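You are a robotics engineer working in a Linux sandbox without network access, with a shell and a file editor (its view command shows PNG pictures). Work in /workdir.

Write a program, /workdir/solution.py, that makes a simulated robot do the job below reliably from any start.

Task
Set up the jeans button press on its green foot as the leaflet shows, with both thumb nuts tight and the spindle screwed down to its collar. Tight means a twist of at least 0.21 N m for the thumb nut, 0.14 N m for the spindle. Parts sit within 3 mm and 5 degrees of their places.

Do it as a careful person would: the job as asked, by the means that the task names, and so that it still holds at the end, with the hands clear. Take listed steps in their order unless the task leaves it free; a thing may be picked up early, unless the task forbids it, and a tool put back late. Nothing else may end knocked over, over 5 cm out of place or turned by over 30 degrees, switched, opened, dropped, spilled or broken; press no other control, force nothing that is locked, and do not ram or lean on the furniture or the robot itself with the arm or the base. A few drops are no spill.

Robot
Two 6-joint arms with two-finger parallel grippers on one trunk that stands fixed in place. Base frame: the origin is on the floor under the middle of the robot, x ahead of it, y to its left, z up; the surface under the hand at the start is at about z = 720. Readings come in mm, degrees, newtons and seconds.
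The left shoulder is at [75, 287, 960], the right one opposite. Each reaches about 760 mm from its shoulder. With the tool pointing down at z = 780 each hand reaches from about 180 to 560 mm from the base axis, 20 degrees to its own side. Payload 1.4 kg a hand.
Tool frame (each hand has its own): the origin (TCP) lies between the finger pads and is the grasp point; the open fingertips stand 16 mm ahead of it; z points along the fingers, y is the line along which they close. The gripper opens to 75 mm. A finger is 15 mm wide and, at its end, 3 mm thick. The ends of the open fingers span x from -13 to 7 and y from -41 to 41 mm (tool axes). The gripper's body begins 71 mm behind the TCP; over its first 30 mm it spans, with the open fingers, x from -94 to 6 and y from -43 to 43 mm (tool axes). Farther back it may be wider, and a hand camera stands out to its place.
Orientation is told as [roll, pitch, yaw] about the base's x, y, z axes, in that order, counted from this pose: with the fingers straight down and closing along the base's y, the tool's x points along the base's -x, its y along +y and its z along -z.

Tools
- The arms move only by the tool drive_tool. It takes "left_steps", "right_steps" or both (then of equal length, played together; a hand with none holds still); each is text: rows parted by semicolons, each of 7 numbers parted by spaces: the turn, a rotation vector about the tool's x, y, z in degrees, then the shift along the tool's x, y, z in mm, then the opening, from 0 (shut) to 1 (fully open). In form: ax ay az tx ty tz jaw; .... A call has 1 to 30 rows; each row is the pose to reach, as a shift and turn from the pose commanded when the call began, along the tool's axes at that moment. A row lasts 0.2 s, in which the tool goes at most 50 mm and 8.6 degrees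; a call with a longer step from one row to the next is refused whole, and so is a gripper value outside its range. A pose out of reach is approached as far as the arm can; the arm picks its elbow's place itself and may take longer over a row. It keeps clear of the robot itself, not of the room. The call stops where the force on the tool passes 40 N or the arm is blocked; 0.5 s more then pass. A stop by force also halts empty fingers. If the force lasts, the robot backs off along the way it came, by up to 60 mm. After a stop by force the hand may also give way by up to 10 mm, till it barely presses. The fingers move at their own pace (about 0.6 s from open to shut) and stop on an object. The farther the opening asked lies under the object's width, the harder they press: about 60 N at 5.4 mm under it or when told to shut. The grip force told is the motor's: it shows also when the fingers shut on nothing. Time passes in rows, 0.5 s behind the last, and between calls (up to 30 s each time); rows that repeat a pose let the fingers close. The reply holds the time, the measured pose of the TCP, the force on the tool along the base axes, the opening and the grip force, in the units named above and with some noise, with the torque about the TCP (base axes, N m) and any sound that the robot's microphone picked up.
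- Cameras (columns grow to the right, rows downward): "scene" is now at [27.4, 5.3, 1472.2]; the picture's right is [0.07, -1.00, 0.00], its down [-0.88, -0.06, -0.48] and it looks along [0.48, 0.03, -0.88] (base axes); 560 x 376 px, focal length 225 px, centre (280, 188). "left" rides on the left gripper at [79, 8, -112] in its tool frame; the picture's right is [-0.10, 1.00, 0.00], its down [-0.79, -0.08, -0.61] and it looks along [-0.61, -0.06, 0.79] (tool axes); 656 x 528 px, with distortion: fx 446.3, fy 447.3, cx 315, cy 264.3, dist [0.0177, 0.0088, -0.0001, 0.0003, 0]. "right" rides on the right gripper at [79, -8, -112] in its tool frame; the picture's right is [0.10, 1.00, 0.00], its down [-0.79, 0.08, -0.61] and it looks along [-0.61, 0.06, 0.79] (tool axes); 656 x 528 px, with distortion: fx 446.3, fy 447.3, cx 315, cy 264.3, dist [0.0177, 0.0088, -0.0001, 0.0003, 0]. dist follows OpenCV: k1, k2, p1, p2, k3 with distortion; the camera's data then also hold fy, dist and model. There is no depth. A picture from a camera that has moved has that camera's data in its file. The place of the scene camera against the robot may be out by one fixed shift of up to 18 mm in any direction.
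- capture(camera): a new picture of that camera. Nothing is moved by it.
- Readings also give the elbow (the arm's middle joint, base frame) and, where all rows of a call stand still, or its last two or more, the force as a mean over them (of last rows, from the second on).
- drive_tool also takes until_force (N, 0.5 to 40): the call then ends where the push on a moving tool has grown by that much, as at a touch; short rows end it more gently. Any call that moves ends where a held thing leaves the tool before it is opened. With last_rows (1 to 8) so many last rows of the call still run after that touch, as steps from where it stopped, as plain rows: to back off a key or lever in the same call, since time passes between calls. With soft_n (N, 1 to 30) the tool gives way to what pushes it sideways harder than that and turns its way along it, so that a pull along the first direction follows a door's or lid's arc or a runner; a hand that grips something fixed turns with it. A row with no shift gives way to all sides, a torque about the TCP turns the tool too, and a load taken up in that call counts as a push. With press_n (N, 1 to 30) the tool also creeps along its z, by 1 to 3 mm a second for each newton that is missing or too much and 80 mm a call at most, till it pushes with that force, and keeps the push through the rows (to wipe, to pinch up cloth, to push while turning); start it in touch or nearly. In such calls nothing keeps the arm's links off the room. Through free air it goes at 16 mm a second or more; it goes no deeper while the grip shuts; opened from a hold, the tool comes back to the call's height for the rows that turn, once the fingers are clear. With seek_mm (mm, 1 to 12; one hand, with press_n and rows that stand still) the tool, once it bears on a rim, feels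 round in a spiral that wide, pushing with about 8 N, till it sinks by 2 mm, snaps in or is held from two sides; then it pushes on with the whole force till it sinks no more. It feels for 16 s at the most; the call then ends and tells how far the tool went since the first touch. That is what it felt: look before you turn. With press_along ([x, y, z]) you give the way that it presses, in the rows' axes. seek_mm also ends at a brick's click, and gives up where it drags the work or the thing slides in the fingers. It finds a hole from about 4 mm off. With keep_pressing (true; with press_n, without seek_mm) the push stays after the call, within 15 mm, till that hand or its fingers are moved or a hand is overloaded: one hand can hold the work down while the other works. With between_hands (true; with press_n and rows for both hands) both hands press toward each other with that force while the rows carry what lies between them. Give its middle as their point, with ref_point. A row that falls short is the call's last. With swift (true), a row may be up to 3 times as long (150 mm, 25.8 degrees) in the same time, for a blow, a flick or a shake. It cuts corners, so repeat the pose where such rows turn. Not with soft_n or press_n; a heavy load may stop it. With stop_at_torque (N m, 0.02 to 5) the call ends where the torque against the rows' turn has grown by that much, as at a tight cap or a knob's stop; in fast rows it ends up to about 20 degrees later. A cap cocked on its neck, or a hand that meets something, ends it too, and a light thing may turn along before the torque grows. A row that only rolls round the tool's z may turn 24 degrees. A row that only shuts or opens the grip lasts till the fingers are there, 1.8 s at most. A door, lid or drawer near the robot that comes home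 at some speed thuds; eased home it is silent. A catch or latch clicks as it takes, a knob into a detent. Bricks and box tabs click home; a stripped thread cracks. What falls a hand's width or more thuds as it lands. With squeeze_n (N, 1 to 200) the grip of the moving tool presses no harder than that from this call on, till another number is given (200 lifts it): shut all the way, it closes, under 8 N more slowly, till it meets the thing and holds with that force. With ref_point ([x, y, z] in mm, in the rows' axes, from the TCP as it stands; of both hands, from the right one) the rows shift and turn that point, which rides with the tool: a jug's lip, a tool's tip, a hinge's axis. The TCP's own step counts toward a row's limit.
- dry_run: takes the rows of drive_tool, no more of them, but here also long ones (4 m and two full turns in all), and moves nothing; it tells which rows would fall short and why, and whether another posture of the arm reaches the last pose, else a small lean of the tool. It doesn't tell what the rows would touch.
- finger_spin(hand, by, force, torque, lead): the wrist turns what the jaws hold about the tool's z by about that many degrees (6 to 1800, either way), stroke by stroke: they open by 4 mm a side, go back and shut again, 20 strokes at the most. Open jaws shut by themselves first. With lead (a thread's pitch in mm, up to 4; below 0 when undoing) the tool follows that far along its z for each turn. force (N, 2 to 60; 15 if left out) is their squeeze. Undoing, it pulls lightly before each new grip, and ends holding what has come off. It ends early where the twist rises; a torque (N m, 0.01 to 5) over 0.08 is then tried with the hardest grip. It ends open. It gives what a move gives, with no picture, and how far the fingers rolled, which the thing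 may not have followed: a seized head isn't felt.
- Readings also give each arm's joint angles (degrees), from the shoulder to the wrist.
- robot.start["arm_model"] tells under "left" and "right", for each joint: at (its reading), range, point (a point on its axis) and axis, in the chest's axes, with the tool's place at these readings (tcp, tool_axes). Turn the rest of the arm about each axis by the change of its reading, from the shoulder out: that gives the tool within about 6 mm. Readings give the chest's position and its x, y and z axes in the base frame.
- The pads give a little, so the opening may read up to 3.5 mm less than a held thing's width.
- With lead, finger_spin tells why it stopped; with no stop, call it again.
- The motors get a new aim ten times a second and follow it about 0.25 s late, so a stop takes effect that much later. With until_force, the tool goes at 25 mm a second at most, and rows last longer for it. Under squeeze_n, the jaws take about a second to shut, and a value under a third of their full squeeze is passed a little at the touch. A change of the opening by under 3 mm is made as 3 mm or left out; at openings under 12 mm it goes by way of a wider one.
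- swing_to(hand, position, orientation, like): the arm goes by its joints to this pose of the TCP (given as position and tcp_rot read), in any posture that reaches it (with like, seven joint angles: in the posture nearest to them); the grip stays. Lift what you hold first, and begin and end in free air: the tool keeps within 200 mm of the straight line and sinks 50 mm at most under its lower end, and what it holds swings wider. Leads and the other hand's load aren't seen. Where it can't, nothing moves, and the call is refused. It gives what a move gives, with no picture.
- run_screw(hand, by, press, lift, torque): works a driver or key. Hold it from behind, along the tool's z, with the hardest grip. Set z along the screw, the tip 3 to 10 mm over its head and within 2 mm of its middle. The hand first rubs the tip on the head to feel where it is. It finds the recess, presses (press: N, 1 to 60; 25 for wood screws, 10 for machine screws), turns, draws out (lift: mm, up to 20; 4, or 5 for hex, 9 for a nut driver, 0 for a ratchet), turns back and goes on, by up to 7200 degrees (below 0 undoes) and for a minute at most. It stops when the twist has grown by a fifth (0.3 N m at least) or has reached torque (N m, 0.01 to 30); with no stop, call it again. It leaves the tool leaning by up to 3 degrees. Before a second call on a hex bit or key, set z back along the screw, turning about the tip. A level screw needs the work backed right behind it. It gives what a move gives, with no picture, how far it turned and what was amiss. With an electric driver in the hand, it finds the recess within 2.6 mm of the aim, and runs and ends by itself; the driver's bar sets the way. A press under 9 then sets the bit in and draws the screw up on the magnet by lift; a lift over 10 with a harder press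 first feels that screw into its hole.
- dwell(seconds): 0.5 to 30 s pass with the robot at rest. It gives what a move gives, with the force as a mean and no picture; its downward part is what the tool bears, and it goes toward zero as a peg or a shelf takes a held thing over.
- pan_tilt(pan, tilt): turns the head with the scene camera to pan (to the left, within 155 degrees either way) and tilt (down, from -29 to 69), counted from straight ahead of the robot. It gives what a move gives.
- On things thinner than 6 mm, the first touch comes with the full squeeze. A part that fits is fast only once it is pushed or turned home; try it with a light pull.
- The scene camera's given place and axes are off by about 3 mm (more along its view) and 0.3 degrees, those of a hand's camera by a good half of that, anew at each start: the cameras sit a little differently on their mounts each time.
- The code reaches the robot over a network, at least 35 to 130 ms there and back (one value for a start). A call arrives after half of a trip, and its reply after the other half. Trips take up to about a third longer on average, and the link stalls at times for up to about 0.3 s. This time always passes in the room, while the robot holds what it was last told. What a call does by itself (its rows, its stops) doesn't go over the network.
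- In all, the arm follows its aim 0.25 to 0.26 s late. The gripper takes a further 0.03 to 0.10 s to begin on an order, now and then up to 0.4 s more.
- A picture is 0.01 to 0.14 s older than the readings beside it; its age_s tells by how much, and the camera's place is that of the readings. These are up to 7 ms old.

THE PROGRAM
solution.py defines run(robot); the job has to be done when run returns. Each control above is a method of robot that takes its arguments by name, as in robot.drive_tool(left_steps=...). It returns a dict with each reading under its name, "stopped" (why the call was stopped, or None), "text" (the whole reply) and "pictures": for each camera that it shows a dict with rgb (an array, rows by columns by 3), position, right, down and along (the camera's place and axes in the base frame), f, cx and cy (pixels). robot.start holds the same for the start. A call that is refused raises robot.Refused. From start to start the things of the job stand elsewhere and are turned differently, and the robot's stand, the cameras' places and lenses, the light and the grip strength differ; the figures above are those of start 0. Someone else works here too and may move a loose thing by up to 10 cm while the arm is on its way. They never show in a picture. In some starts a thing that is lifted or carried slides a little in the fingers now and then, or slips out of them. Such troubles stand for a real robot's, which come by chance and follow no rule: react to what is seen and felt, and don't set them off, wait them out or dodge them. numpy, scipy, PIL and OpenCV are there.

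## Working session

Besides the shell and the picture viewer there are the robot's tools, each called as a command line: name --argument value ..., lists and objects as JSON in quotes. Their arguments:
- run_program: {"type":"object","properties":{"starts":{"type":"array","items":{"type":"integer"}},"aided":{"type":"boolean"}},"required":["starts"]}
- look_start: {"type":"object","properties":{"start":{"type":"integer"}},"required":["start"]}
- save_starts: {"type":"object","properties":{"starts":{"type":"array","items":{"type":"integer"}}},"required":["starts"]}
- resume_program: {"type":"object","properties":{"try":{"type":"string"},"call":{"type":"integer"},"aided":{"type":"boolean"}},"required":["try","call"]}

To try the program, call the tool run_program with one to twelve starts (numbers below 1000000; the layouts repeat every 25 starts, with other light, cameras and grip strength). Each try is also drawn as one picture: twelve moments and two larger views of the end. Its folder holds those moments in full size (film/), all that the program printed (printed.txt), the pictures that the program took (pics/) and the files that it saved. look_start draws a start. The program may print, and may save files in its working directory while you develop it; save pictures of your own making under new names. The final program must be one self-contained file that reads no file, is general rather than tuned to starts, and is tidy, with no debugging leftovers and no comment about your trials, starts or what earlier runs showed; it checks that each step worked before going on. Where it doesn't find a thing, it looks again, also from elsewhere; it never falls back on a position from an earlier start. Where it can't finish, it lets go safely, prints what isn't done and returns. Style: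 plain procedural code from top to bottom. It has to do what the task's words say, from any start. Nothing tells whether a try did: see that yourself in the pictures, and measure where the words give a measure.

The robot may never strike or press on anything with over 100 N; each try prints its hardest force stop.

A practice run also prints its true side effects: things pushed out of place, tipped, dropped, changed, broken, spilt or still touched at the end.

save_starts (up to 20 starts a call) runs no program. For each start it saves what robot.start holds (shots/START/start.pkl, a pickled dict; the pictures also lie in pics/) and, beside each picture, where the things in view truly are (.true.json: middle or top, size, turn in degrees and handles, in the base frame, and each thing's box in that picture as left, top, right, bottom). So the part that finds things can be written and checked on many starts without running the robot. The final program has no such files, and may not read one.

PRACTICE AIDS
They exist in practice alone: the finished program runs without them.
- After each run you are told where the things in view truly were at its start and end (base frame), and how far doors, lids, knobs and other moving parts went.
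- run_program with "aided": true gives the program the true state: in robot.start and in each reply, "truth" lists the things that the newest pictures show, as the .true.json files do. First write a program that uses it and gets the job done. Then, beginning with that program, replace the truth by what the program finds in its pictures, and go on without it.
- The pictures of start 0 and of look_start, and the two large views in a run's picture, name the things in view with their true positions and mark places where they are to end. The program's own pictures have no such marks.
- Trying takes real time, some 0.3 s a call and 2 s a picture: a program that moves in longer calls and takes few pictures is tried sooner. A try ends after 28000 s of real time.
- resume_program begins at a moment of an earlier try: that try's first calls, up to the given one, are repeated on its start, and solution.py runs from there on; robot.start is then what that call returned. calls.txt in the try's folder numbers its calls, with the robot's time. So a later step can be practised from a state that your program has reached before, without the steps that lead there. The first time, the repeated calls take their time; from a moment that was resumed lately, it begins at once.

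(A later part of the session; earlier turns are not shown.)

```bash
cd /workdir; cat src/h_*.py src/i_*.py
```

```text
# ---------------------------------------------------------------- what stands where

KIT = {'bridge': 1, 'sleeve': 2, 'nut': 2, 'block': 1, 'rest': 1}
HEAD_POSES = ((0, 58), (22, 52), (-22, 52), (0, 66))


def fitted_names():
    return [name for name, _ in STATE['fitted']]


def press_things():
    """The foot and the parts that are on it, as (model, place)."""
    foot = foot_place()
    return [(MODELS['foot'], foot)] + [(MODELS[name], foot @ seat) for name, seat in STATE['fitted']]


def loose_things(but=None):
    """The things on the table as (model, place), but for the part at one place."""
    stays = ['block', 'rest'] if 'plate' in STATE['taken'] else ['block']
    return [(model_of(name), place) for _, name, place in STATE['loose']
            if but is None or apart(place, but) > 15 or name in stays]


def head_view(pan, tilt):
    for hand in SIDE:
        park(hand)
    if STATE['head'] != (pan, tilt):
        STATE['reply'], STATE['head'] = STATE['robot'].pan_tilt(pan=pan, tilt=tilt), (pan, tilt)
    view = prepare(STATE['robot'].capture(camera='scene')['pictures']['scene'])
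    view['camera'] = STATE['head shift'] @ view['camera']
    keep('scene', view)  #D
    return view


def best_kit(seen):
    """The likeliest sightings of the things that are not yet on the press."""
    kit = []
    for likeness, name, place in sorted(seen, key=lambda s: -s[0]):
        x, y = (inv(foot_place()) @ place)[:2, 3]
        count = (fitted_names() + [known for _, known, _ in kit]).count(name)
        if (abs(x) > 100 or abs(y) > 50) and count < KIT.get(name, 0):
            kit.append((likeness, name, place))
    return kit


def note(view, shrink):
    """Notes the loose things in a view. Those out of its sight, as behind the press, stay as they were noted."""
    press = np.max([silhouette(view, model, place) for model, place in press_things()], axis=0)
    unseen = grown(press, 2 * shrink) | view['hidden']

    def in_sight(place):
        point = apply(inv(view['camera']) @ place, [(0, 0, 10)])
        column, row = project(view, point)[0].round().astype(int)
        inside = point[0, 2] > 0 and 8 < row < press.shape[0] - 8 and 8 < column < press.shape[1] - 8
        return inside and not unseen[row, column]

    seen = [s for s in sightings(view, shrink) if in_sight(s[2])]
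    kept = [s for s in STATE['loose'] if not in_sight(s[2]) and all(apart(s[2], new[2]) > 24 for new in seen)]
    STATE['loose'] = best_kit(seen + [(0.9 * likeness, name, place) for likeness, name, place in kept])
    say('survey', *['%s %.2f %s' % (n[:6], l, T[:2, 3].round()) for l, n, T in STATE['loose']])  #D


def forget(name, place):
    STATE['loose'] = [s for s in STATE['loose'] if s[1] != name or apart(s[2], place) > 24]


def look_at(point, z, swing=0, hands=SIDE):
    """A view of a point from the hand that is nearer to it, or None."""
    for off_posts, hand in product((22, 0), sorted(hands, key=lambda hand: np.linalg.norm(point - arm_base(hand)))):
        T = best_viewpoint(hand, point, heading(hand, point) + swing * SIDE[hand], 10, z, off_posts)
        if T is not None:
            park(other(hand))
            travel(hand, T, FULL_GAP)
            return look(hand)
    return None


def views():
    """Views of the table with how far to shrink them: from the head, then from the hands, first behind the press."""
    for pan, tilt in HEAD_POSES:
        yield head_view(pan, tilt), 1
    x, y = foot_place()[:2, 3]
    for point in [(x + 110, y + 60), (x + 110, y - 60)] + [(x, y) for y in (300, 0, -300) for x in (300, 540)]:
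        view = look_at(np.array([*point, TABLE]), TABLE + 260)
        if view:
            yield view, 4


def hide_lookalikes(view, name):
    """Masks what has the part's colour on other things."""
    others = [(model_of(thing, name), place) for _, thing, place in STATE['loose'] if thing != name]
    for model, place in press_things() + others:
        same = [p for p in model if p['colour'] == PARTS[name]['colour'] and p['kind'] == 'solid']
        if same and (inv(view['camera']) @ place)[2, 3] > 60:
            view['hidden'] = view['hidden'] | grown(silhouette(view, same, place), 8)


def agreement(view, name, place):
    """How well the part's colours and edges at about this place agree with a view: 2 is perfect."""
    found = fit(view, MODELS[name], place, [1.5] * 3 + [2] * 3, reach=6)
    return search(view, MODELS[name], found['place'], 2)[0] + found['share'] * found['good'] / (found['good'] + 25)


def poses_near(view, name, point, levels, span):
    """The likeliest poses of the part near a point, at rest on one of the levels: (agreement, pose), the best first."""
    field, period, found = edge_field(view), PARTS[name]['period'], []
    for lean, level in product(PARTS[name]['leans'], levels):
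        yaws = range(0, 360 if lean % 180 else max(period, 1), 6 if period == 180 else 12)
        starts = [resting_on(name, about(2, yaw) @ about(0, lean), np.r_[point[:2], level]) for yaw in yaws]
        seen = sorted((search_edges(view, field, MODELS[name], start, span) for start in starts), key=lambda s: -s[0])
        for _, start in seen[:3 if period else 6]:
            place = fit(view, MODELS[name], start, [8, 8, 3, 6, 6, 8])['place']
            found.append((agreement(view, name, place), place))
    return sorted(found, key=lambda f: -f[0])[:12]


def any_pose(name, seat, point):
    """Looks from two sides for the part near a point, however it lies. Returns its pose, or None."""
    levels = [TABLE, TABLE + 12, TABLE + 24]
    if apart(flat(*point), foot_place()) < 110 and seat[2, 3] > 30:
        levels.append(TABLE + seat[2, 3])
    seen, places = [], []
    for swing, span in ((0, 90), (-70, 40)):
        view = look_at(np.r_[point[:2], max(point[2], TABLE + 10)], max(clear_height(), point[2] + 110), swing)
        if view is None:
            return None
        hide_lookalikes(view, name)
        found = poses_near(view, name, point, levels, span)
        say('  any', name, point, [(round(a, 2), round(lean_of(T)), round(lowest(name, T) - TABLE)) for a, T in found[:4]])  #D
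        if not seen and found[0][0] < 1.05:
            return None
        seen, places, point = seen + [view], places + [place for _, place in found], middle_of(name, found[0][1])
    rating, place = max(((sum(agreement(view, name, T) for view in seen), T) for T in places), key=lambda f: f[0])
    say('  best', round(rating, 2), middle_of(name, place), 'lean', lean_of(place), 'low', lowest(name, place), 'TRUE', truth(name))  #D
    if lean_of(place) < 7:
        place = resting_on(name, about(2, yaw_of(place)), np.r_[middle_of(name, place)[:2], lowest(name, place)])
    if lowest(name, place) < TABLE + 3:
        place[2, 3] += TABLE - lowest(name, place)
    return place if rating > 2.25 else None


def clues(view, name):
    """Points at which a lost part may be: where it was last, in its holder, at patches of its colour, round about."""
    last, colour = STATE['last'], PARTS[name]['colour'].replace('brass', 'warm')
    home, inside = HOLDERS.get(name, (None, None))
    homes = [(place @ inside)[:3, 3] for _, thing, place in STATE['loose'] if thing == home]
    most = 9000 if PARTS[name]['period'] else 2600
    patches = [middle for seen, middle, area in blobs(view) if seen == colour and 100 < area < most]
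    patches.sort(key=lambda point: sum(np.linalg.norm(point - near) for near in last))
    around = [near + apply(flat(yaw=yaw), [75, 0, 0]) for near in last for yaw in range(0, 360, 60)]
    return last + homes + patches[:5] + around


def whereabouts(name, seat):
    """Looks round until the part shows, and closely if it is lost. Returns the places of such parts."""
    looked, (wanted, inside) = [], holder(name)
    for view, shrink in views():
        note(view, shrink)
        places = [place @ inside for _, noted, place in STATE['loose'] if noted == wanted]
        if places and not STATE['lost']:
            return places
        for point in clues(view, name) if STATE['lost'] else []:
            if all(np.hypot(*(point - old)[:2]) > 30 for old in looked):
                looked.append(point)
                STATE['astray'] = any_pose(name, seat, point)
                if STATE['astray'] is not None:
                    STATE['taken'].add(name)
                    forget(name, flat(*middle_of(name, STATE['astray'])))
                    return [STATE['astray']]
    STATE['lost'] = True
    if not places:
        raise Trouble('it is nowhere to be seen')
    return places


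def see_foot(hand, first):
    """Measures the foot with the hand's camera and adds that to the calibration."""
    view = look(hand)
    _, place = search(view, MODELS['foot'], foot_place(), 120 if first else 40, (-6, 0, 6) if first else (0,), 4)
    found = fit(view, MODELS['foot'], place, [30, 30, 30, 8, 8, 8], reach=20)
    say('  foot', hand, round(found['share'], 2), found['good'], untwist(inv(foot_place()) @ found['place']))  #D
    if found['share'] < 0.5 or found['good'] < 80:
        return False
    STATE['foot views'].append((hand, view['joints'] - STATE['errors'][OFFSETS[hand]],
                                inv(view['camera']) @ found['place'], found['info']))
    solve_errors()
    return True


def calibrate(hand):
    """Looks at the foot from several sides, which tells where the hand and its camera truly are."""
    good = 0
    for swing, tilt, higher in ((0, 15, 30), (-35, 35, 0), (-75, 10, 0), (-20, 0, 20), (35, 35, 0), (75, 10, 0),
                                (0, 25, 60), (-50, 20, 60), (50, 20, 60), (0, 35, 20)):
        middle = apply(foot_place(), [0, 0, 25])
        T = best_viewpoint(hand, middle, heading(hand, middle) + swing, tilt, clear_height() + higher)
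        if T is not None and good < 6:
            try:
                travel(hand, T, FULL_GAP)
            except Trouble:
                continue
            good += see_foot(hand, good == 0)
    park(hand)
    if good < 3:
        raise Trouble('the %s camera does not make out the foot' % hand)


def find_foot():
    for pan, tilt in HEAD_POSES:
        view = head_view(pan, tilt)
        seen = sightings(view)
        feet = [place for _, name, place in seen if name == 'foot']
        if feet:
            break
    else:
        raise Trouble('the foot is nowhere to be seen')
    STATE['foot'] = feet[0]
    kit = [(MODELS['foot'], STATE['foot'])] + [(model_of(name), place) for _, name, place in best_kit(seen)]
    map_surroundings(view, kit)
    for hand in SIDE:
        calibrate(hand)
    STATE['head shift'] = flat(*(foot_place()[:2, 3] - STATE['foot'][:2, 3]))
    view['camera'] = STATE['head shift'] @ view['camera']
    map_surroundings(view, [(model, STATE['head shift'] @ place) for model, place in kit])
    note(view, 1)
    say('errors', STATE['errors'], 'foot', foot_place()[:3, 3])  #D


# ---------------------------------------------------------------- taking a part

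def post_mask(view, place):
    """The mask of the view, widened by a post that stands between the camera and place."""
    hidden, eye = view['hidden'].copy(), view['camera']
    for post in (foot_place() @ flat(side * POST_X) for side in (-1, 1)):
        between = apart(post, place) > 20 and apart(post, eye) < apart(place, eye)
        if between and apply(inv(eye) @ post, [0, 0, 110])[2] > 25:
            hidden |= grown(silhouette(view, POST, post), 5)
    return hidden


def hiding(view, place, things):
    """The mask of the view, widened by the things that stand between the camera and place."""
    hidden, eye = view['hidden'].copy(), view['camera']
    for model, where in things:
        aside = apart(where, place) > 40 and distance_to(place[None, :3, 3], [(model, where)])[0] > 0
        if aside and apart(where, eye) < apart(place, eye) and apply(inv(eye), where[:3, 3])[2] > 90:
            hidden |= grown(silhouette(view, model, where), 3)
    return hidden


def find_near(view, model, expected, span, yaws, sigma, things):
    """The better of two fits: one from the expected place, one from where the colours look most like the model."""
    likeness, start = search(view, model, expected, span, yaws, 4 if span > 40 and len(yaws) > 1 else 2)
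    fits = [fit(view, model, T, sigma, reach=12, hidden=hiding(view, T, things)) for T in (start, expected)]
    found = max(fits, key=merit)
    say('  near', round(likeness, 2), [(round(float(f["share"]), 2), f["good"]) for f in fits], found['place'][:3, 3], untwist(inv(expected) @ found['place']))  #D
    if likeness + found['share'] < 1 or found['share'] < 0.4 or found['good'] < 25:
        raise Trouble('it is not where it was seen')
    return found['place']


def locate(hand, name, expected, span):
    """Measures and notes a part, or the holder that it is in, near the expected place. Returns the places of both."""
    if name == 'die' and apart(expected, foot_place()) < 8:   # in its hole, where it was seen from two sides
        STATE['astray'] = None
        return expected, expected
    view, period, noted = look(hand), PARTS[name]['period'], STATE['astray'] is None
    seen_as, inside = holder(name)
    forget(seen_as, expected)
    STATE['astray'], STATE['last'] = None, [middle_of(name, expected @ inside)]
    things, tipping = press_things() + loose_things(), 6 if lean_of(expected) > 3 else 0.3
    yaws = (-8, -4, 0, 4, 8) if period or seen_as != name else (0,)
    place = find_near(view, model_of(seen_as), expected, span, yaws, [8, 8, 2.5, tipping, tipping, 5], things)
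    if noted:
        STATE['loose'].append((1.0, seen_as, place))
    else:
        STATE['astray'] = place
    if seen_as == name:
        return place, place
    yaws = {0: (0,), 60: range(-30, 30, 10), 180: (-4, 0, 4)}[period]
    part = find_near(view, upper(name), place @ inside, 16, yaws, [2, 2, 1, 0.3, 0.3, 5], things)
    return place, part if name == 'plate' else place @ inside @ flat(yaw=yaw_of(inv(place @ inside) @ part))


def holds(plan):
    hand = plan['hand']
    return STATE['reply'][hand + '_gripper_force'] > 2 and abs(gap_of(hand) - plan['how']['width'] + 1) < 5.5


def in_hand(view, plan, sigma):
    """Measures how the part lies in the tool's frame, also after it has slid. Returns the share of edges that fit."""
    if not holds(plan):
        raise Trouble('it is not in the fingers')
    name, held = plan['name'], plan['held']
    place = view['tool'] @ held
    hidden = post_mask(view, place)
    best = fit(view, MODELS[name], place, [sigma] * 3 + [0.7 * sigma] * 3, reach=8, hidden=hidden)
    if best['share'] < 0.6:
        least = best['share'] + 0.1
        for drop, pivot in ((3, 0), (7, 0), (11, 0), (15, 0), (0, 6), (0, -6), (7, 6), (7, -6), (0, 14), (0, -14)):
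            start = flat(z=-drop) @ view['tool'] @ twist([0, 0, 0, 0, pivot, 0]) @ held
            found = fit(view, MODELS[name], start, [3] * 5 + [0.7 * sigma], reach=12, hidden=hidden)
            if found['share'] > least and found['good'] > 25 and merit(found) > merit(best):
                best = found
    plan['held'] = inv(view['tool']) @ best['place']
    say('  in hand', name, round(best['share'], 2), best['good'], untwist(inv(held) @ plan['held']), 'y', plan['held'][1, 3].round(1))  #D
    return best['share']


def pick_up(plan, place):
    """Looks at the part from near by, grips it and lifts it. Notes its pose in the tool's frame."""
    name, hand, how = plan['name'], plan['hand'], plan['how']
    stand = place @ inv(holder(name)[1])
    swing = (0, 25, -25)[len(STATE['tried']['take']) % 3]
    T = best_viewpoint(hand, stand[:3, 3] + [0, 0, 15], plan['yaw'] + swing, 5, max(clear_height(), stand[2, 3] + 100))
    if T is None:
        raise Trouble('no hand can look at it')
    park(other(hand))
    travel(hand, T, FULL_GAP)
    stand, place = locate(hand, name, stand, 60)
    things = press_things() + loose_things(but=place)
    rating, yaw = best_yaw(hand, how, place, plan['tilt'], PARTS[name]['below'] + 25, SPARE_GAP, things)
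    plan['yaw'] = yaw if rating else plan['yaw']
    goal = grip_pose(how, place, plan['yaw'], plan['tilt'])
    if room(hand, goal) < -6:
        raise Trouble('it is out of reach')
    travel(hand, raised(hand, goal, goal[2, 3] + 42), higher=-25)
    stand, place = locate(hand, name, stand, 24)
    plan['yaw'] = min(grip_yaws(how, place), key=lambda yaw: abs(wrap(yaw - plan['yaw'])))
    goal = grip_pose(how, place, plan['yaw'], plan['tilt'])
    move(hand, flat(z=22) @ goal, how['width'] + SPARE_GAP)
    come_down(hand, goal, PAD_MIDDLE, 1.2, 8)
    if apart(tool(hand), goal) > 6 or tool(hand)[2, 3] > goal[2, 3] + 4.5:
        raise Trouble('the fingers did not get round it')
    plan['held'], STATE['plan'], STATE['astray'] = inv(tool(hand)) @ place, plan, None
    set_fingers(hand, 0, PARTS[name]['squeeze'])
    plan['held'] = inv(tool(hand)) @ place
    if 'pinch' in how:
        how['width'] = max(gap_of(hand) + 1, 12)
    say('  gripped', gap_of(hand), STATE['reply'][hand + '_gripper_force'], untwist(inv(goal) @ tool(hand)))  #D
    if not holds(plan):
        raise Trouble('the fingers shut beside it')
    STATE['load'][hand] = PARTS[name]['mass']
    STATE['taken'].add(name)
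    forget(name, place)
    move(hand, flat(z=PARTS[name]['below'] + 22) @ tool(hand), step=8)
    if in_hand(look(hand), plan, 2) < 0.35 and 'pinch' not in how:
        raise Trouble('it sits askew in the fingers')


def reach_for(plan, place):
    """Leads the open fingers round a part that the other hand holds out at about place, and shuts them."""
    hand, model = plan['hand'], MODELS[plan['name']]
    travel(hand, place @ inv(plan['held']) @ flat(z=-70), plan['how']['width'] + SPARE_GAP + 10, higher=100)
    for back in (30, 0):
        view = look(hand)
        starts = [place, search_edges(view, edge_field(view), model, place, 30, level=False)[1]]
        found = max((fit(view, model, place, [5] * 3 + [3] * 3, start) for start in starts), key=merit)
        say('  offered', round(found['share'], 2), found['good'], untwist(inv(place) @ found['place']))  #D
        place = found['place'] if found['share'] > 0.4 else place
        move(hand, place @ inv(plan['held']) @ flat(z=-back), step=6)
    say('  reached', untwist(inv(tool(hand)) @ place @ inv(plan['held'])))  #D
    plan['held'] = inv(tool(hand)) @ place
    set_fingers(hand, 0, PARTS[plan['name']]['squeeze'])
    if not holds(plan):
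        raise Trouble('the other hand has not got hold of it')


def step_back(hand):
    set_fingers(hand, FULL_GAP)
    follow(hand, line(tool(hand), tool(hand) @ flat(z=-70), 10))
    park(hand)


def hand_over(plan):
    """Passes the held part to the other hand. Returns that hand's plan."""
    onward, mass = plan['onward'], PARTS[plan['name']]['mass']
    giver, taker, lifted = plan['hand'], onward['hand'], tool(plan['hand'])
    try:
        travel(giver, onward['meeting'] @ inv(plan['held']), higher=100)
        in_hand(look(giver), plan, 2)
        reach_for(onward, tool(giver) @ plan['held'])
    except Trouble:
        if not parked(taker):
            step_back(taker)
        travel(giver, lifted, higher=100)
        raise
    for hand, lift in ((taker, 9.81 * mass), (giver, -9.81 * mass)):
        follow(hand, [tool(hand)], force=[0, 0, lift])
    STATE['plan'], STATE['load'][giver], STATE['load'][taker] = onward, 0.0, mass
    step_back(giver)
    in_hand(look(taker), onward, 3)
    return onward


def choose(name, seat, places):
    """The best plan for any of the places, and that place. Only where there is none may the hand pass things nearer."""
    for fitting, nearer in product((True, False), (0.0, 4.0)):
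        STATE['nearer'] = nearer
        planner = partial(plan_take, ways=ways_to_seat(name, seat)) if fitting else plan_pinch
        plans = [(planner(name, place), place) for place in places]
        if any(plan for plan, _ in plans):
            return max((pair for pair in plans if pair[0]), key=lambda pair: pair[0]['ease'])
    STATE['astray'] = None
    raise Trouble('no hand can take it to its place')


def take(name, seat):
    """Picks the part up so that it can go on its seat. One that lies badly is first set down elsewhere."""
    for _ in range(5):
        places = whereabouts(name, seat) if STATE['astray'] is None else [STATE['astray']]
        plan, place = choose(name, seat, places)
        say('plan', {k: v for k, v in plan.items() if k not in ('how', 'down', 'onward')}, list(plan['how'].values())[1:7], 'PINCH' * ('pinch' in plan['how']), *([plan['down'][:3, 3], plan['down'][:3, 2] * 10] if 'down' in plan else []))  #D
        try:
            pick_up(plan, place)
        finally:
            STATE['tried']['take'].append(plan)
        if 'onward' in plan:
            plan = hand_over(plan)
        if 'down' not in plan:
            plan['seat'] = seat
            return plan
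        set_down(plan)
    raise Trouble('it does not come to lie ready')
```

```bash
cd /workdir; cat src/j_*.py src/k_*.py src/l_*.py
```

```text
# ---------------------------------------------------------------- putting a part on the press

# Sliding a leaning part over its rim until it drops in. Each stage: the lean, the shift along the slide,
# the height over the rim, the push along the slide, the push down, and the wiggle about the vertical.
SLIDE = np.array([(10, -3.5, 4, 0, 0, 0), (10, -3.5, -0.5, 0, 3, 0), (10, 1.5, -3, 2.5, 3, 0), (7, 1.5, -4, 2.5, 3, 2),
                  (0, 0.5, -7, 1.2, 3, 0)])
DRIFT = 3.0   # how far the hand may stray sideways as it rises from a part
# The poses against its seat in which the die can jam in the mouth of its hole.
COCKED = [flat(yaw=yaw) @ pose(about(1, lean), [aside, 0, rise])
          for lean, aside, rise in ((27, 4.3, 7.5), (15, 3.5, 6)) for yaw in range(0, 360, 15)]


def on_press(name, seat):
    """A fitted part's prisms. But for the bridge, the parts sit loosely, so they only hide the foot."""
    model = moved(MODELS[name], seat[0, 3], seat[2, 3])
    if name == 'bridge':
        return model[:3]
    return [dict(p, kind='cover') for p in model if p['kind'] != 'hole']


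def see_press(view, plan, place, sigma):
    """Measures where the foot shows in this view, past the part at place."""
    name, foot = plan['name'], plan['foot']
    model = MODELS['foot'] + [p for fitted, seat in STATE['fitted'] for p in on_press(fitted, seat)]
    shadow = grown(silhouette(view, MODELS[name], place), 4)
    top = (inv(foot) @ place)[2, 3] + MODELS[name][0]['z'][1]
    if name in ('plate', 'sleeve') and top < STUD_TOP - 4:
        for side in (-1, 1):
            shadow &= ~grown(silhouette(view, [rod(side * POST_X, 4, top + 3, STUD_TOP, 'steel')], foot), 5)
    hidden, turning = view['hidden'] | shadow, [0.12, 0.12, 0.15]
    found = fit(view, model, foot, [sigma] * 3 + turning, reach=8, hidden=hidden)
    if found['share'] <= 0.55:
        start = search_edges(view, edge_field(dict(view, hidden=hidden)), model, foot, 44, level=False)[1]
        found = fit(view, model, foot, [4] * 3 + turning, start, hidden=hidden)
        say('  press wide', untwist(inv(foot) @ start))  #D
    say('  press', round(found['share'], 2), found['good'], untwist(inv(foot) @ found['place']))  #D
    if found['share'] > 0.55:
        plan['foot'] = found['place']


def holding_at(plan, yaw=None):
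    """The tool's pose with which the held part is on its seat."""
    seat, held = plan['foot'] @ plan['seat'], plan['held']
    turn_by = (plan['seat_yaw'] if yaw is None else yaw) - yaw_of(seat @ inv(held))
    if is_long(plan['name']):
        turn_by = 180 * round(turn_by / 180)
    return seat @ flat(yaw=turn_by) @ inv(held)


def rise_of(plan):
    """How high the held part is over its seat."""
    return (inv(plan['foot'] @ plan['seat']) @ tool(plan['hand']) @ plan['held'])[2, 3]


def measure(plan, sigma):
    view = look(plan['hand'])
    in_hand(view, plan, 1)
    see_press(view, plan, view['tool'] @ plan['held'], sigma)


def carry(plan, goal):
    """Takes the held part over everything to a pose of the tool."""
    travel(plan['hand'], goal, higher=PARTS[plan['name']]['below'] + plan['how']['tip'])


def bring(plan, rise):
    """Carries the part to a place over its seat from which the hand's camera sees the posts."""
    plan['foot'] = foot_place()
    over = flat(z=rise + 14) @ holding_at(plan)
    aside = over[:2, 1] * 34 * is_long(plan['name'])
    poses = [flat(*(side * aside)) @ over for side in (1, -1)]
    carry(plan, raised(plan['hand'], max(poses, key=lambda T: room(plan['hand'], T)), 0))
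    measure(plan, 2)


def mouth_of(plan):
    """The point of the held part that first meets the press, in the tool's frame."""
    return apply(plan['held'], [0, 0, -PARTS[plan['name']]['pin']])


def line_up(plan, rise, looks=2):
    """Holds the part at rise over its seat, in line with it."""
    hand = plan['hand']
    for _ in range(looks):
        come_down(hand, flat(z=rise) @ holding_at(plan), mouth_of(plan))
        measure(plan, 0.7)
        off = miss(hand, flat(z=rise) @ holding_at(plan), mouth_of(plan))
        say('   lined', pose_error(tool(hand), flat(z=rise) @ holding_at(plan), mouth_of(plan)))  #D
        if off < 1.3:
            return
    if off > 6:
        raise Trouble('it does not come in line with its place')


def steer(plan, path, force=(0, 0, 0)):
    stopped = follow(plan['hand'], path, force=force)
    if stopped or not holds(plan):
        raise Trouble(stopped or 'it has slipped out of the fingers')


def sink(plan, rise):
    """Goes down toward rise over the seat, in short steps, until it is blocked."""
    start = rise_of(plan)
    levels = np.linspace(start, rise, int(np.ceil(max(start - rise, 1) / 5.5)) + 1)
    for high, low in zip(levels, levels[1:]):
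        steer(plan, [flat(z=z) @ holding_at(plan) for z in np.linspace(high, low, 4)[1:]])
        if rise_of(plan) > low + 4:
            break
    rep(plan, '  sunk to %d' % rise)  #D


def leaning(plan, way, lean, along, rise, yaw=0.0):
    """The tool's pose with which the part leans toward way about its mouth, which lies along way from its seat."""
    T = holding_at(plan)
    mouth = apply(T, mouth_of(plan))
    R = turn(lean * np.cross([0, 0, 1], way)) @ about(2, yaw)
    return pose(R, mouth + along * way + [0, 0, rise]) @ flat(*-mouth) @ T


def resting(name):
    """How high the part comes to rest over its seat before it is turned."""
    return THREAD if 'pitch' in PARTS[name] else 0.0


def slide_ways(plan, rim):
    """The ways in which the part may lean to slide. Best are roomy ones along the view, where pictures tell least."""
    rated, long = [], is_long(plan['name'])
    across = yaw_of(plan['foot']) + 90 if long else yaw_of(holding_at(plan))
    for yaw in range(0, 360, 180 if long else 45):
        way = apply(flat(yaw=across + yaw), [1, 0, 0])
        T = leaning(plan, way, SLIDE[0, 0], 0, rim - 4)
        rating = ease(plan['hand'], T, 18, plan['how']['width'], press_things())
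        rated.append((rating * (0.3 + np.cos(np.radians(yaw)) ** 2), way))
    say('  ways', np.array([r for r, _ in rated]) * 10)  #D
    best = max(rating for rating, _ in rated)
    return [way for rating, way in sorted(rated, key=lambda r: -r[0]) if rating > 0.4 * best]


def slide_in(plan, rim, way):
    """Slides the leaning part over the rim, so that the pin's low edge dips into the hole and is led in."""
    forward, rest = 1 if PARTS[plan['name']]['pin'] else -1, resting(plan['name'])
    lean, along, rise = SLIDE[0, :3]
    come_down(plan['hand'], leaning(plan, way, lean, forward * along, rim + rise), mouth_of(plan), 1.2)
    for stage, (start, end) in enumerate(zip(SLIDE, SLIDE[1:])):
        if stage == 3 and rise_of(plan) > max(rim - 3, rest + 3):
            steer(plan, [leaning(plan, way, start[0], 0, rim + z) for z in (0, 4, 8)])
            return False
        path, forces = [], []
        for share in np.arange(1, 9) / 8:
            lean, along, rise, ahead, down, wiggle = start + (end - start) * share
            yaw = wiggle * np.sin(2 * np.pi * share)
            path.append(leaning(plan, way, lean, forward * along, max(rim + rise, rest - 1), yaw))
            forces.append(forward * ahead * way - [0, 0, down])
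        steer(plan, path, forces)
        rep(plan, '   slide')  #D
    return True


def pass_rim(plan, rim):
    """Gets the part's mouth past a rim: straight down if it will go, else by sliding it there."""
    line_up(plan, rim + 4)
    sink(plan, rim - 7)
    if rise_of(plan) < max(rim - 4.5, resting(plan['name']) + 2):
        return
    for way in (slide_ways(plan, rim) * 6)[:6]:
        line_up(plan, rim + 5, 1)
        if slide_in(plan, rim, way):
            return
    raise Trouble('it does not go into its place')


def work_down(plan):
    """Takes the part down to where it rests, and rocks it where it binds."""
    rise = resting(plan['name'])
    ways = [apply(flat(yaw=yaw), [1, 0, 0]) for yaw in range(0, 360, 45)]
    for rock in (0, 1.2, 1.2, 1.8, 1.8, 2.4, 2.4):
        sink(plan, rise - 1)
        level = rise_of(plan) - 2
        circle = [leaning(plan, way, rock, 0, level) for way in ways]
        steer(plan, circle + [leaning(plan, ways[0], 0, 0, level)], [0, 0, -4])
        measure(plan, 0.5)
        rep(plan, '  pushed')  #D
        if rise_of(plan) < 1.4 * rise + 2.2:
            return
    raise Trouble('it sticks short of its place')


def let_go(plan, spare_gap):
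    """Takes the push off the part, opens the fingers and lifts them clear of it."""
    hand = plan['hand']
    STATE['load'][hand] = 0.0
    follow(hand, [tool(hand)])
    set_fingers(hand, plan['how']['width'] + spare_gap)
    STATE['plan'] = None
    move(hand, raised(hand, tool(hand), tool(hand)[2, 3] + 25), step=10)


def set_down(plan):
    """Puts the held part on the table. It will be looked for there."""
    name, hand, down = plan['name'], plan['hand'], plan['down']
    carry(plan, flat(z=30) @ down)
    in_hand(look(hand), plan, 2)
    down = flat(z=TABLE - lowest(name, down @ plan['held'])) @ down
    come_down(hand, flat(z=7) @ down, tolerance=3, tries=2)
    follow(hand, line(tool(hand), flat(z=-3) @ down, 2), force=[0, 0, -2])
    STATE['lost'], STATE['last'] = True, [middle_of(name, tool(hand) @ plan['held'])]
    say('  set down, lowest', lowest(name, tool(hand) @ plan['held']), 'lean', lean_of(tool(hand) @ plan['held']))  #D
    let_go(plan, SPARE_GAP)


def seen_on_seat(view, plan, rises):
    """Looks for the part at about these heights over its seat. Returns its pose against the seat, or None."""
    name = plan['name']
    see_press(view, plan, flat(z=rises[0]) @ plan['foot'] @ plan['seat'], 1)
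    seat, period = plan['foot'] @ plan['seat'], PARTS[name]['period']
    sigma = [1.5, 1.5, 4, 2, 2, {0: 0.01, 60: 8, 180: 1.5}[period]]
    fits = [fit(view, upper(name), seat @ flat(z=rise, yaw=yaw), sigma, hidden=post_mask(view, seat))
            for rise in rises for yaw in (range(0, 60, 12) if period == 60 else [0])]
    found = max(fits, key=lambda f: f['share'] * (f['good'] > 15))
    say('  seen', name, round(found['share'], 2), found['good'], untwist(inv(seat) @ found['place']), 'TRUE', [t for t in truth(name) if np.hypot(*(t[0][:2] - seat[:2, 3])) < 30])  #D
    return inv(seat) @ found['place'] if found['share'] > 0.42 and found['good'] > 15 else None


def leeway(name):
    """How far a seated part may seem off its seat, in mm and degrees. A sleeve on its post can only be down."""
    return (7, 10) if name == 'sleeve' else (3.5, 5)


def in_line(name, seen):
    return apart(seen, flat()) < leeway(name)[0] and lean_of(seen) < leeway(name)[1]


def is_down(name, seen):
    return seen[2, 3] < 1.4 * resting(name) + leeway(name)[0]


def seen_in_line(plan, rise):
    """The part's pose against its seat, where it has to stand in line with it."""
    for _ in range(2):
        seen = seen_on_seat(look(plan['hand']), plan, [rise])
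        if seen is not None and in_line(plan['name'], seen):
            return seen
    raise Trouble('it is not to be seen in its place')


def die_is_in(seat):
    """Looks from two sides, as a cocked die may seem seated from one. A cocked one is noted as astray."""
    plan, poses, shares = dict(name='die', foot=foot_place()), [seat] + [seat @ T for T in COCKED], 0
    point = apply(foot_place() @ seat, [0, 0, 15])
    for hand in sorted(SIDE, key=parked):
        view = look_at(point, clear_height(), hands=[hand]) or look_at(point, clear_height(), -70)
        if view is None:
            raise Trouble('no hand can look at it')
        see_press(view, plan, foot_place() @ seat, 1)
        hidden = post_mask(view, plan['foot'] @ seat)
        fits = [fit(view, upper('die'), plan['foot'] @ T, [0.7] * 3 + [2] * 3, reach=5, hidden=hidden) for T in poses]
        shares += np.array([found['share'] for found in fits]) / 2
    best = shares.argmax()
    say('  die in?', round(shares[0], 2), round(shares[1:].max(), 2), best, 'TRUE', truth('cup die'))  #D
    if best and shares[best] > 0.5:
        STATE['astray'] = foot_place() @ poses[best]
    return not best and shares[best] > 0.6


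def put_on(plan):
    """Lowers the held part into its hole or over its posts, and lets go."""
    name, rims = plan['name'], PARTS[plan['name']]['rims']
    bring(plan, rims[0] + 4)
    for rim in rims:
        pass_rim(plan, rim)
    work_down(plan)
    let_go(plan, plan['how']['release'] + DRIFT)
    STATE['lost'], STATE['last'] = True, [middle_of(name, plan['foot'] @ plan['seat'])]
    if not (die_is_in(plan['seat']) if name == 'die' else is_down(name, seen_in_line(plan, resting(name)))):
        raise Trouble('it stands short of its place')


# ---------------------------------------------------------------- screwing

STROKE_GAP = 14.0
TWIST_MARGIN = 0.1   # N m, for the joints' friction in the reading


def arc(plan, start, end, rise, pitch=0.0):
    """Tool poses that turn about the thread's axis from one yaw to another."""
    yaws = np.linspace(start, end, max(int(np.ceil(abs(end - start) / 7.5)), 1) + 1)[1:]
    return [flat(z=rise + pitch * (yaw - start) / 360) @ holding_at(plan, yaw) for yaw in yaws]


def turn_through(plan, start, end, rise, push=0.0):
    """Turns the held part clockwise along its thread. Returns the twist that the wrist reads at the end."""
    steer(plan, arc(plan, start, end, rise, PARTS[plan['name']]['pitch']), [0, 0, -push])
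    return STATE['reply'][plan['hand'] + '_torque'][2]


def start_nut(plan):
    """Sets the held nut on its stud and turns it till a light pull doesn't take it off."""
    hand, how, rim = plan['hand'], plan['how'], PARTS['nut']['rims'][0]
    seat, things = foot_place() @ plan['seat'], press_things()
    first, last = stroke_range(hand, how, seat, plan['tilt'], rim + 15, things)
    first = plan['seat_yaw'] = max(np.arange(first, min(last + 75, first - 1), -10), key=lambda yaw: round(
        ease(hand, grip_pose(how, seat, yaw, plan['tilt']), rim + 15, how['width'], things), 1))
    last = max(last, first - 150)
    bring(plan, rim + 4)
    for _ in range(5):
        pass_rim(plan, rim)
        yaw = last if apart(tool(hand) @ plan['held'], plan['foot'] @ plan['seat']) < 7 else first
        turn_through(plan, first, yaw, min(rise_of(plan), THREAD), push=4)
        rep(plan, 'turned')  #D
        before = tool(hand)
        steer(plan, line(before, flat(z=8) @ before, 2), [0, 0, 2])
        rep(plan, 'pulled')  #D
        measure(plan, 0.5)
        stays = tool(hand)[2, 3] < before[2, 3] + 7 and 3 < rise_of(plan) < rim + 2.5
        if stays and apart(tool(hand) @ plan['held'], plan['foot'] @ plan['seat']) < 8.5:
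            let_go(plan, STROKE_GAP)
            return
        move(hand, flat(z=max(rim + 12 - rise_of(plan), 1)) @ tool(hand), step=4)
        glide(hand, arc(plan, yaw, first, rim + 12))
    raise Trouble('its thread does not take')


def plan_strokes(name, seat):
    """The hand and tilt that give the longest strokes."""
    how, plans = GRIPS[name], []
    for way in grips_for(name, job='turn'):
        first, last = stroke_range(way['hand'], how, foot_place() @ seat, way['tilt'], THREAD + 25, press_things())
        span = (first - last) // how['period'] * how['period'] if how['period'] else first - last
        first = (first + last + span) / 2
        rating = np.sqrt(way['ease']) * min(span, 200) * (1 if parked(way['hand']) else 1.1)
        plans.append(dict(way, ease=rating, seat=seat, foot=foot_place(), seat_yaw=first, first=first,
                          last=first - span, held=inv(grip_pose(how, flat(), 0, way['tilt']))))
    plan = max(plans, key=lambda plan: plan['ease'])
    if not plan['ease']:
        raise Trouble('no hand can turn it')
    STATE['tried']['turn'].append(plan)
    say('strokes', plan['hand'], plan['tilt'], plan['first'], plan['last'])  #D
    return plan


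def next_hold(plan, rise):
    """Looks at the part on its thread. Returns its rise, and the yaw at which the fingers fit it for a stroke."""
    seen, period = seen_in_line(plan, rise), plan['how']['period']
    if not period:
        return seen[2, 3], plan['first']
    return seen[2, 3], plan['first'] + 6 - (plan['first'] + 6 - yaw_of(plan['foot'] @ plan['seat'] @ seen)) % period


def stroke(plan, start, rise, idle):
    """One stroke, in short steps near the seat and in tiny ones once the part bears on it. It ends where the
    fingers slip. Returns the twists beyond the idle one that were read last, while it bore."""
    part, last = PARTS[plan['name']], plan['last']
    yaw, bearing = start, []
    while yaw > last - 4 * len(bearing[:1]) and len(bearing) < 8:
        before = tool(plan['hand']) @ plan['held']
        end = yaw - 3 if bearing else max(yaw - (part['step'] if rise < 3 else 360), last)
        level = max(rise - part['pitch'] * (start - yaw) / 360, 0)
        wrench = turn_through(plan, yaw, end, level, 3 * (rise > THREAD - 1.5)) - idle
        say('  twist', wrench, 'idle', idle, 'grip', STATE['reply'][plan['hand'] + '_gripper_force'], 'gap', gap_of(plan['hand']), 'rise', rise, rise_of(plan), 'walk', apart(before, tool(plan['hand']) @ plan['held'])) if wrench > 0.1 or end <= last else 0  #D
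        yaw = end
        if bearing or wrench > 0.6 * part['tight'] + 0.03:
            bearing.append(wrench)
            slips = wrench < max(bearing) - 0.08 or apart(before, tool(plan['hand']) @ plan['held']) > 4
            if slips or is_tight(plan, bearing):
                break
    return bearing or [wrench]


def is_tight(plan, twists):
    return sum(wrench > PARTS[plan['name']]['tight'] + TWIST_MARGIN for wrench in twists) > 1


def screw_down(name, seat, rise):
    """Turns a part that sits on its thread, stroke by stroke, until it is down and tight.

    The fingers' squeeze limits the twist, as they slip. It is raised until the wrist reads enough."""
    plan, part = plan_strokes(name, seat), PARTS[name]
    hand, first, last, gap = plan['hand'], plan['first'], plan['last'], plan['how']['width'] + STROKE_GAP
    park(other(hand))
    travel(hand, flat(z=rise + 25) @ holding_at(plan), gap)
    rise, start = next_hold(plan, rise)
    move(hand, flat(z=rise) @ holding_at(plan, start), step=8)
    advance = part['pitch'] * (first - last) / 360
    squeeze, idle, recent, unseen, spent, due = part['turning'], [0.09], [], 0, 0.0, rise
    while spent < due + 5 + 6 * advance:
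        STATE['plan'] = plan
        set_fingers(hand, 0, squeeze)
        friction = np.clip(np.median(idle), 0.04, 0.2)
        twists = stroke(plan, start, rise, friction)
        bears = max(twists) > 0.6 * part['tight']
        recent = recent[-8:] + twists if bears else []
        if is_tight(plan, recent):
            let_go(plan, STROKE_GAP)
            if seen_in_line(plan, 0)[2, 3] > 4:
                raise Trouble('it is tight before it is down')
            return
        if rise > 3:
            idle.append(friction + twists[-1])
        if bears or spent > due + 2.5:
            squeeze = min(1.3 * squeeze, 2.2 * part['turning'])
        set_fingers(hand, gap)
        STATE['plan'] = None
        rise, spent, unseen, start = max(rise - advance, 0), spent + advance, unseen + 1, first
        glide(hand, arc(plan, first + wrap(yaw_of(tool(hand)) - first + 150) - 150, first, rise))
        if unseen > 2 or bears:
            (rise, start), unseen = next_hold(plan, rise), 0
            if start != first:
                glide(hand, arc(plan, first, start, rise))
    raise Trouble('it turns without getting tight')


# ---------------------------------------------------------------- the job

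STEPS = [('die', flat(z=FOOT_TOP)), ('sleeve', flat(-POST_X, 0, FOOT_TOP)), ('sleeve', flat(POST_X, 0, FOOT_TOP)),
         ('plate', flat(z=FOOT_TOP + 36)), ('bridge', flat(z=POST_TOP)), ('nut', flat(-POST_X, 0, POST_TOP + 18)),
         ('nut', flat(POST_X, 0, POST_TOP + 18)), ('spindle', flat(z=POST_TOP + 26))]
PATIENCE = 1200.0   # seconds for one part


def start_state(robot):
    STATE.clear()
    STATE.update({'robot': robot, 'reply': robot.start, 'errors': np.zeros(28), 'foot views': [], 'head shift': flat(),
                  'head': None, 'adrift': set(SIDE), 'clouds': {}, 'fitted': [], 'loose': [], 'taken': set(),
                  'distance': {'tall': np.full(MAP_SIZE, 500.0)}, 'plan': None, 'dropped': None})
    STATE['command'] = {hand: read_pose(hand) for hand in SIDE}
    STATE['mount'] = {hand: inv(read_pose(hand)) @ camera_pose(robot.start['pictures'][hand]) for hand in SIDE}
    STATE['gap'] = {hand: FULL_GAP for hand in SIDE}
    STATE['load'] = {hand: 0.0 for hand in SIDE}
    STATE['bias'] = {hand: np.zeros(6) for hand in SIDE}
    STATE['strain'] = {hand: np.zeros(6) for hand in SIDE}


def carrying():
    plan = STATE['plan']
    return bool(plan and holds(plan) and STATE['load'][plan['hand']])


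def free_hand():
    """Puts what the hand carries on the table. Fingers that carry nothing open and rise."""
    plan = STATE['plan']
    if carrying():
        name, T = plan['name'], tool(plan['hand'])
        now = lean_of(T @ plan['held'])
        for lean in [0] * int(now < 45 and name != 'spindle') + [PARTS[name]['leans'][1]] * (not is_long(name)) + [now]:
            plan['down'] = plan_down(plan, T, lean, [])
            if plan['down'] is not None:
                return set_down(plan)
        raise Trouble('there is no room to put it down')
    if plan:
        STATE.update(lost=True, dropped=plan['name'], last=[np.r_[tool(plan['hand'])[:2, 3], TABLE]])
        let_go(plan, 8)


def rise_on_press(name, seat):
    """How high the part stands over its seat, or None if it isn't there. One that sits badly is noted as astray."""
    if name == 'die':
        return 0.0 if STATE['astray'] is None and die_is_in(seat) else None
    plan = dict(name=name, seat=seat, foot=foot_place())
    view = look_at(apply(foot_place() @ seat, [0, 0, 15]), max(clear_height(), TABLE + seat[2, 3] + 100))
    rises = np.r_[np.arange(0, PARTS[name]['rims'][-1] - 4, 8), PARTS[name]['rims']]
    seen = seen_on_seat(view, plan, rises) if view else None
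    if seen is None:
        return None
    if in_line(name, seen) and is_down(name, seen):
        return seen[2, 3]
    STATE['astray'] = foot_place() @ seat @ seen
    return None


def fit_part(name, seat):
    """Tries until the part is on its seat. After a trouble it looks anew where the part is.

    Once one of two like parts has been dropped, either of them may lie any way up."""
    STATE.update(astray=None, lost=STATE['dropped'] == name, last=[], nearer=0.0, tried=dict(take=[], turn=[]))
    near_press, failures, began = False, 0, STATE['reply']['time_s']
    for attempt in range(12):
        if STATE['reply']['time_s'] > began + PATIENCE:
            break
        try:
            if STATE['plan'] and not (carrying() and 'seat' in STATE['plan'] and failures % 2):
                free_hand()
            STATE['lost'] |= attempt > 1
            rise = rise_on_press(name, seat) if near_press and not STATE['plan'] else None
            if rise is None:
                plan = STATE['plan'] or take(name, seat)
                near_press, failures = True, failures + 1
                (start_nut if name == 'nut' else put_on)(plan)
            if 'pitch' in PARTS[name]:
                screw_down(name, seat, THREAD - 1 if rise is None else rise)
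            say('FITTED', name, attempt)  #D
            return
        except (Trouble, STATE['robot'].Refused) as trouble:
            print('The %s: %s.' % (name, trouble))
            say('TROUBLE', name, trouble, truth(name))  #D
    raise Trouble('the %s does not get to its place' % name)


def withdraw():
    """Frees the hands and takes them away from the work."""
    for step in [free_hand] * 2 + [partial(park, hand) for hand in SIDE] * 2:
        try:
            step()
        except (Trouble, STATE['robot'].Refused) as trouble:
            print('While withdrawing: %s.' % trouble)


def run(robot):
    start_state(robot)
    try:
        find_foot()
        for name, seat in STEPS:
            fit_part(name, seat)
            STATE['fitted'].append((name, seat))
        print('The press is set up.')
    except (Trouble, robot.Refused) as trouble:
        print('Stopped, as %s. Not done: %s.' % (trouble, ', '.join(name for name, _ in STEPS[len(STATE['fitted']):])))
    withdraw()
    head_view(0, 58)  #D
```

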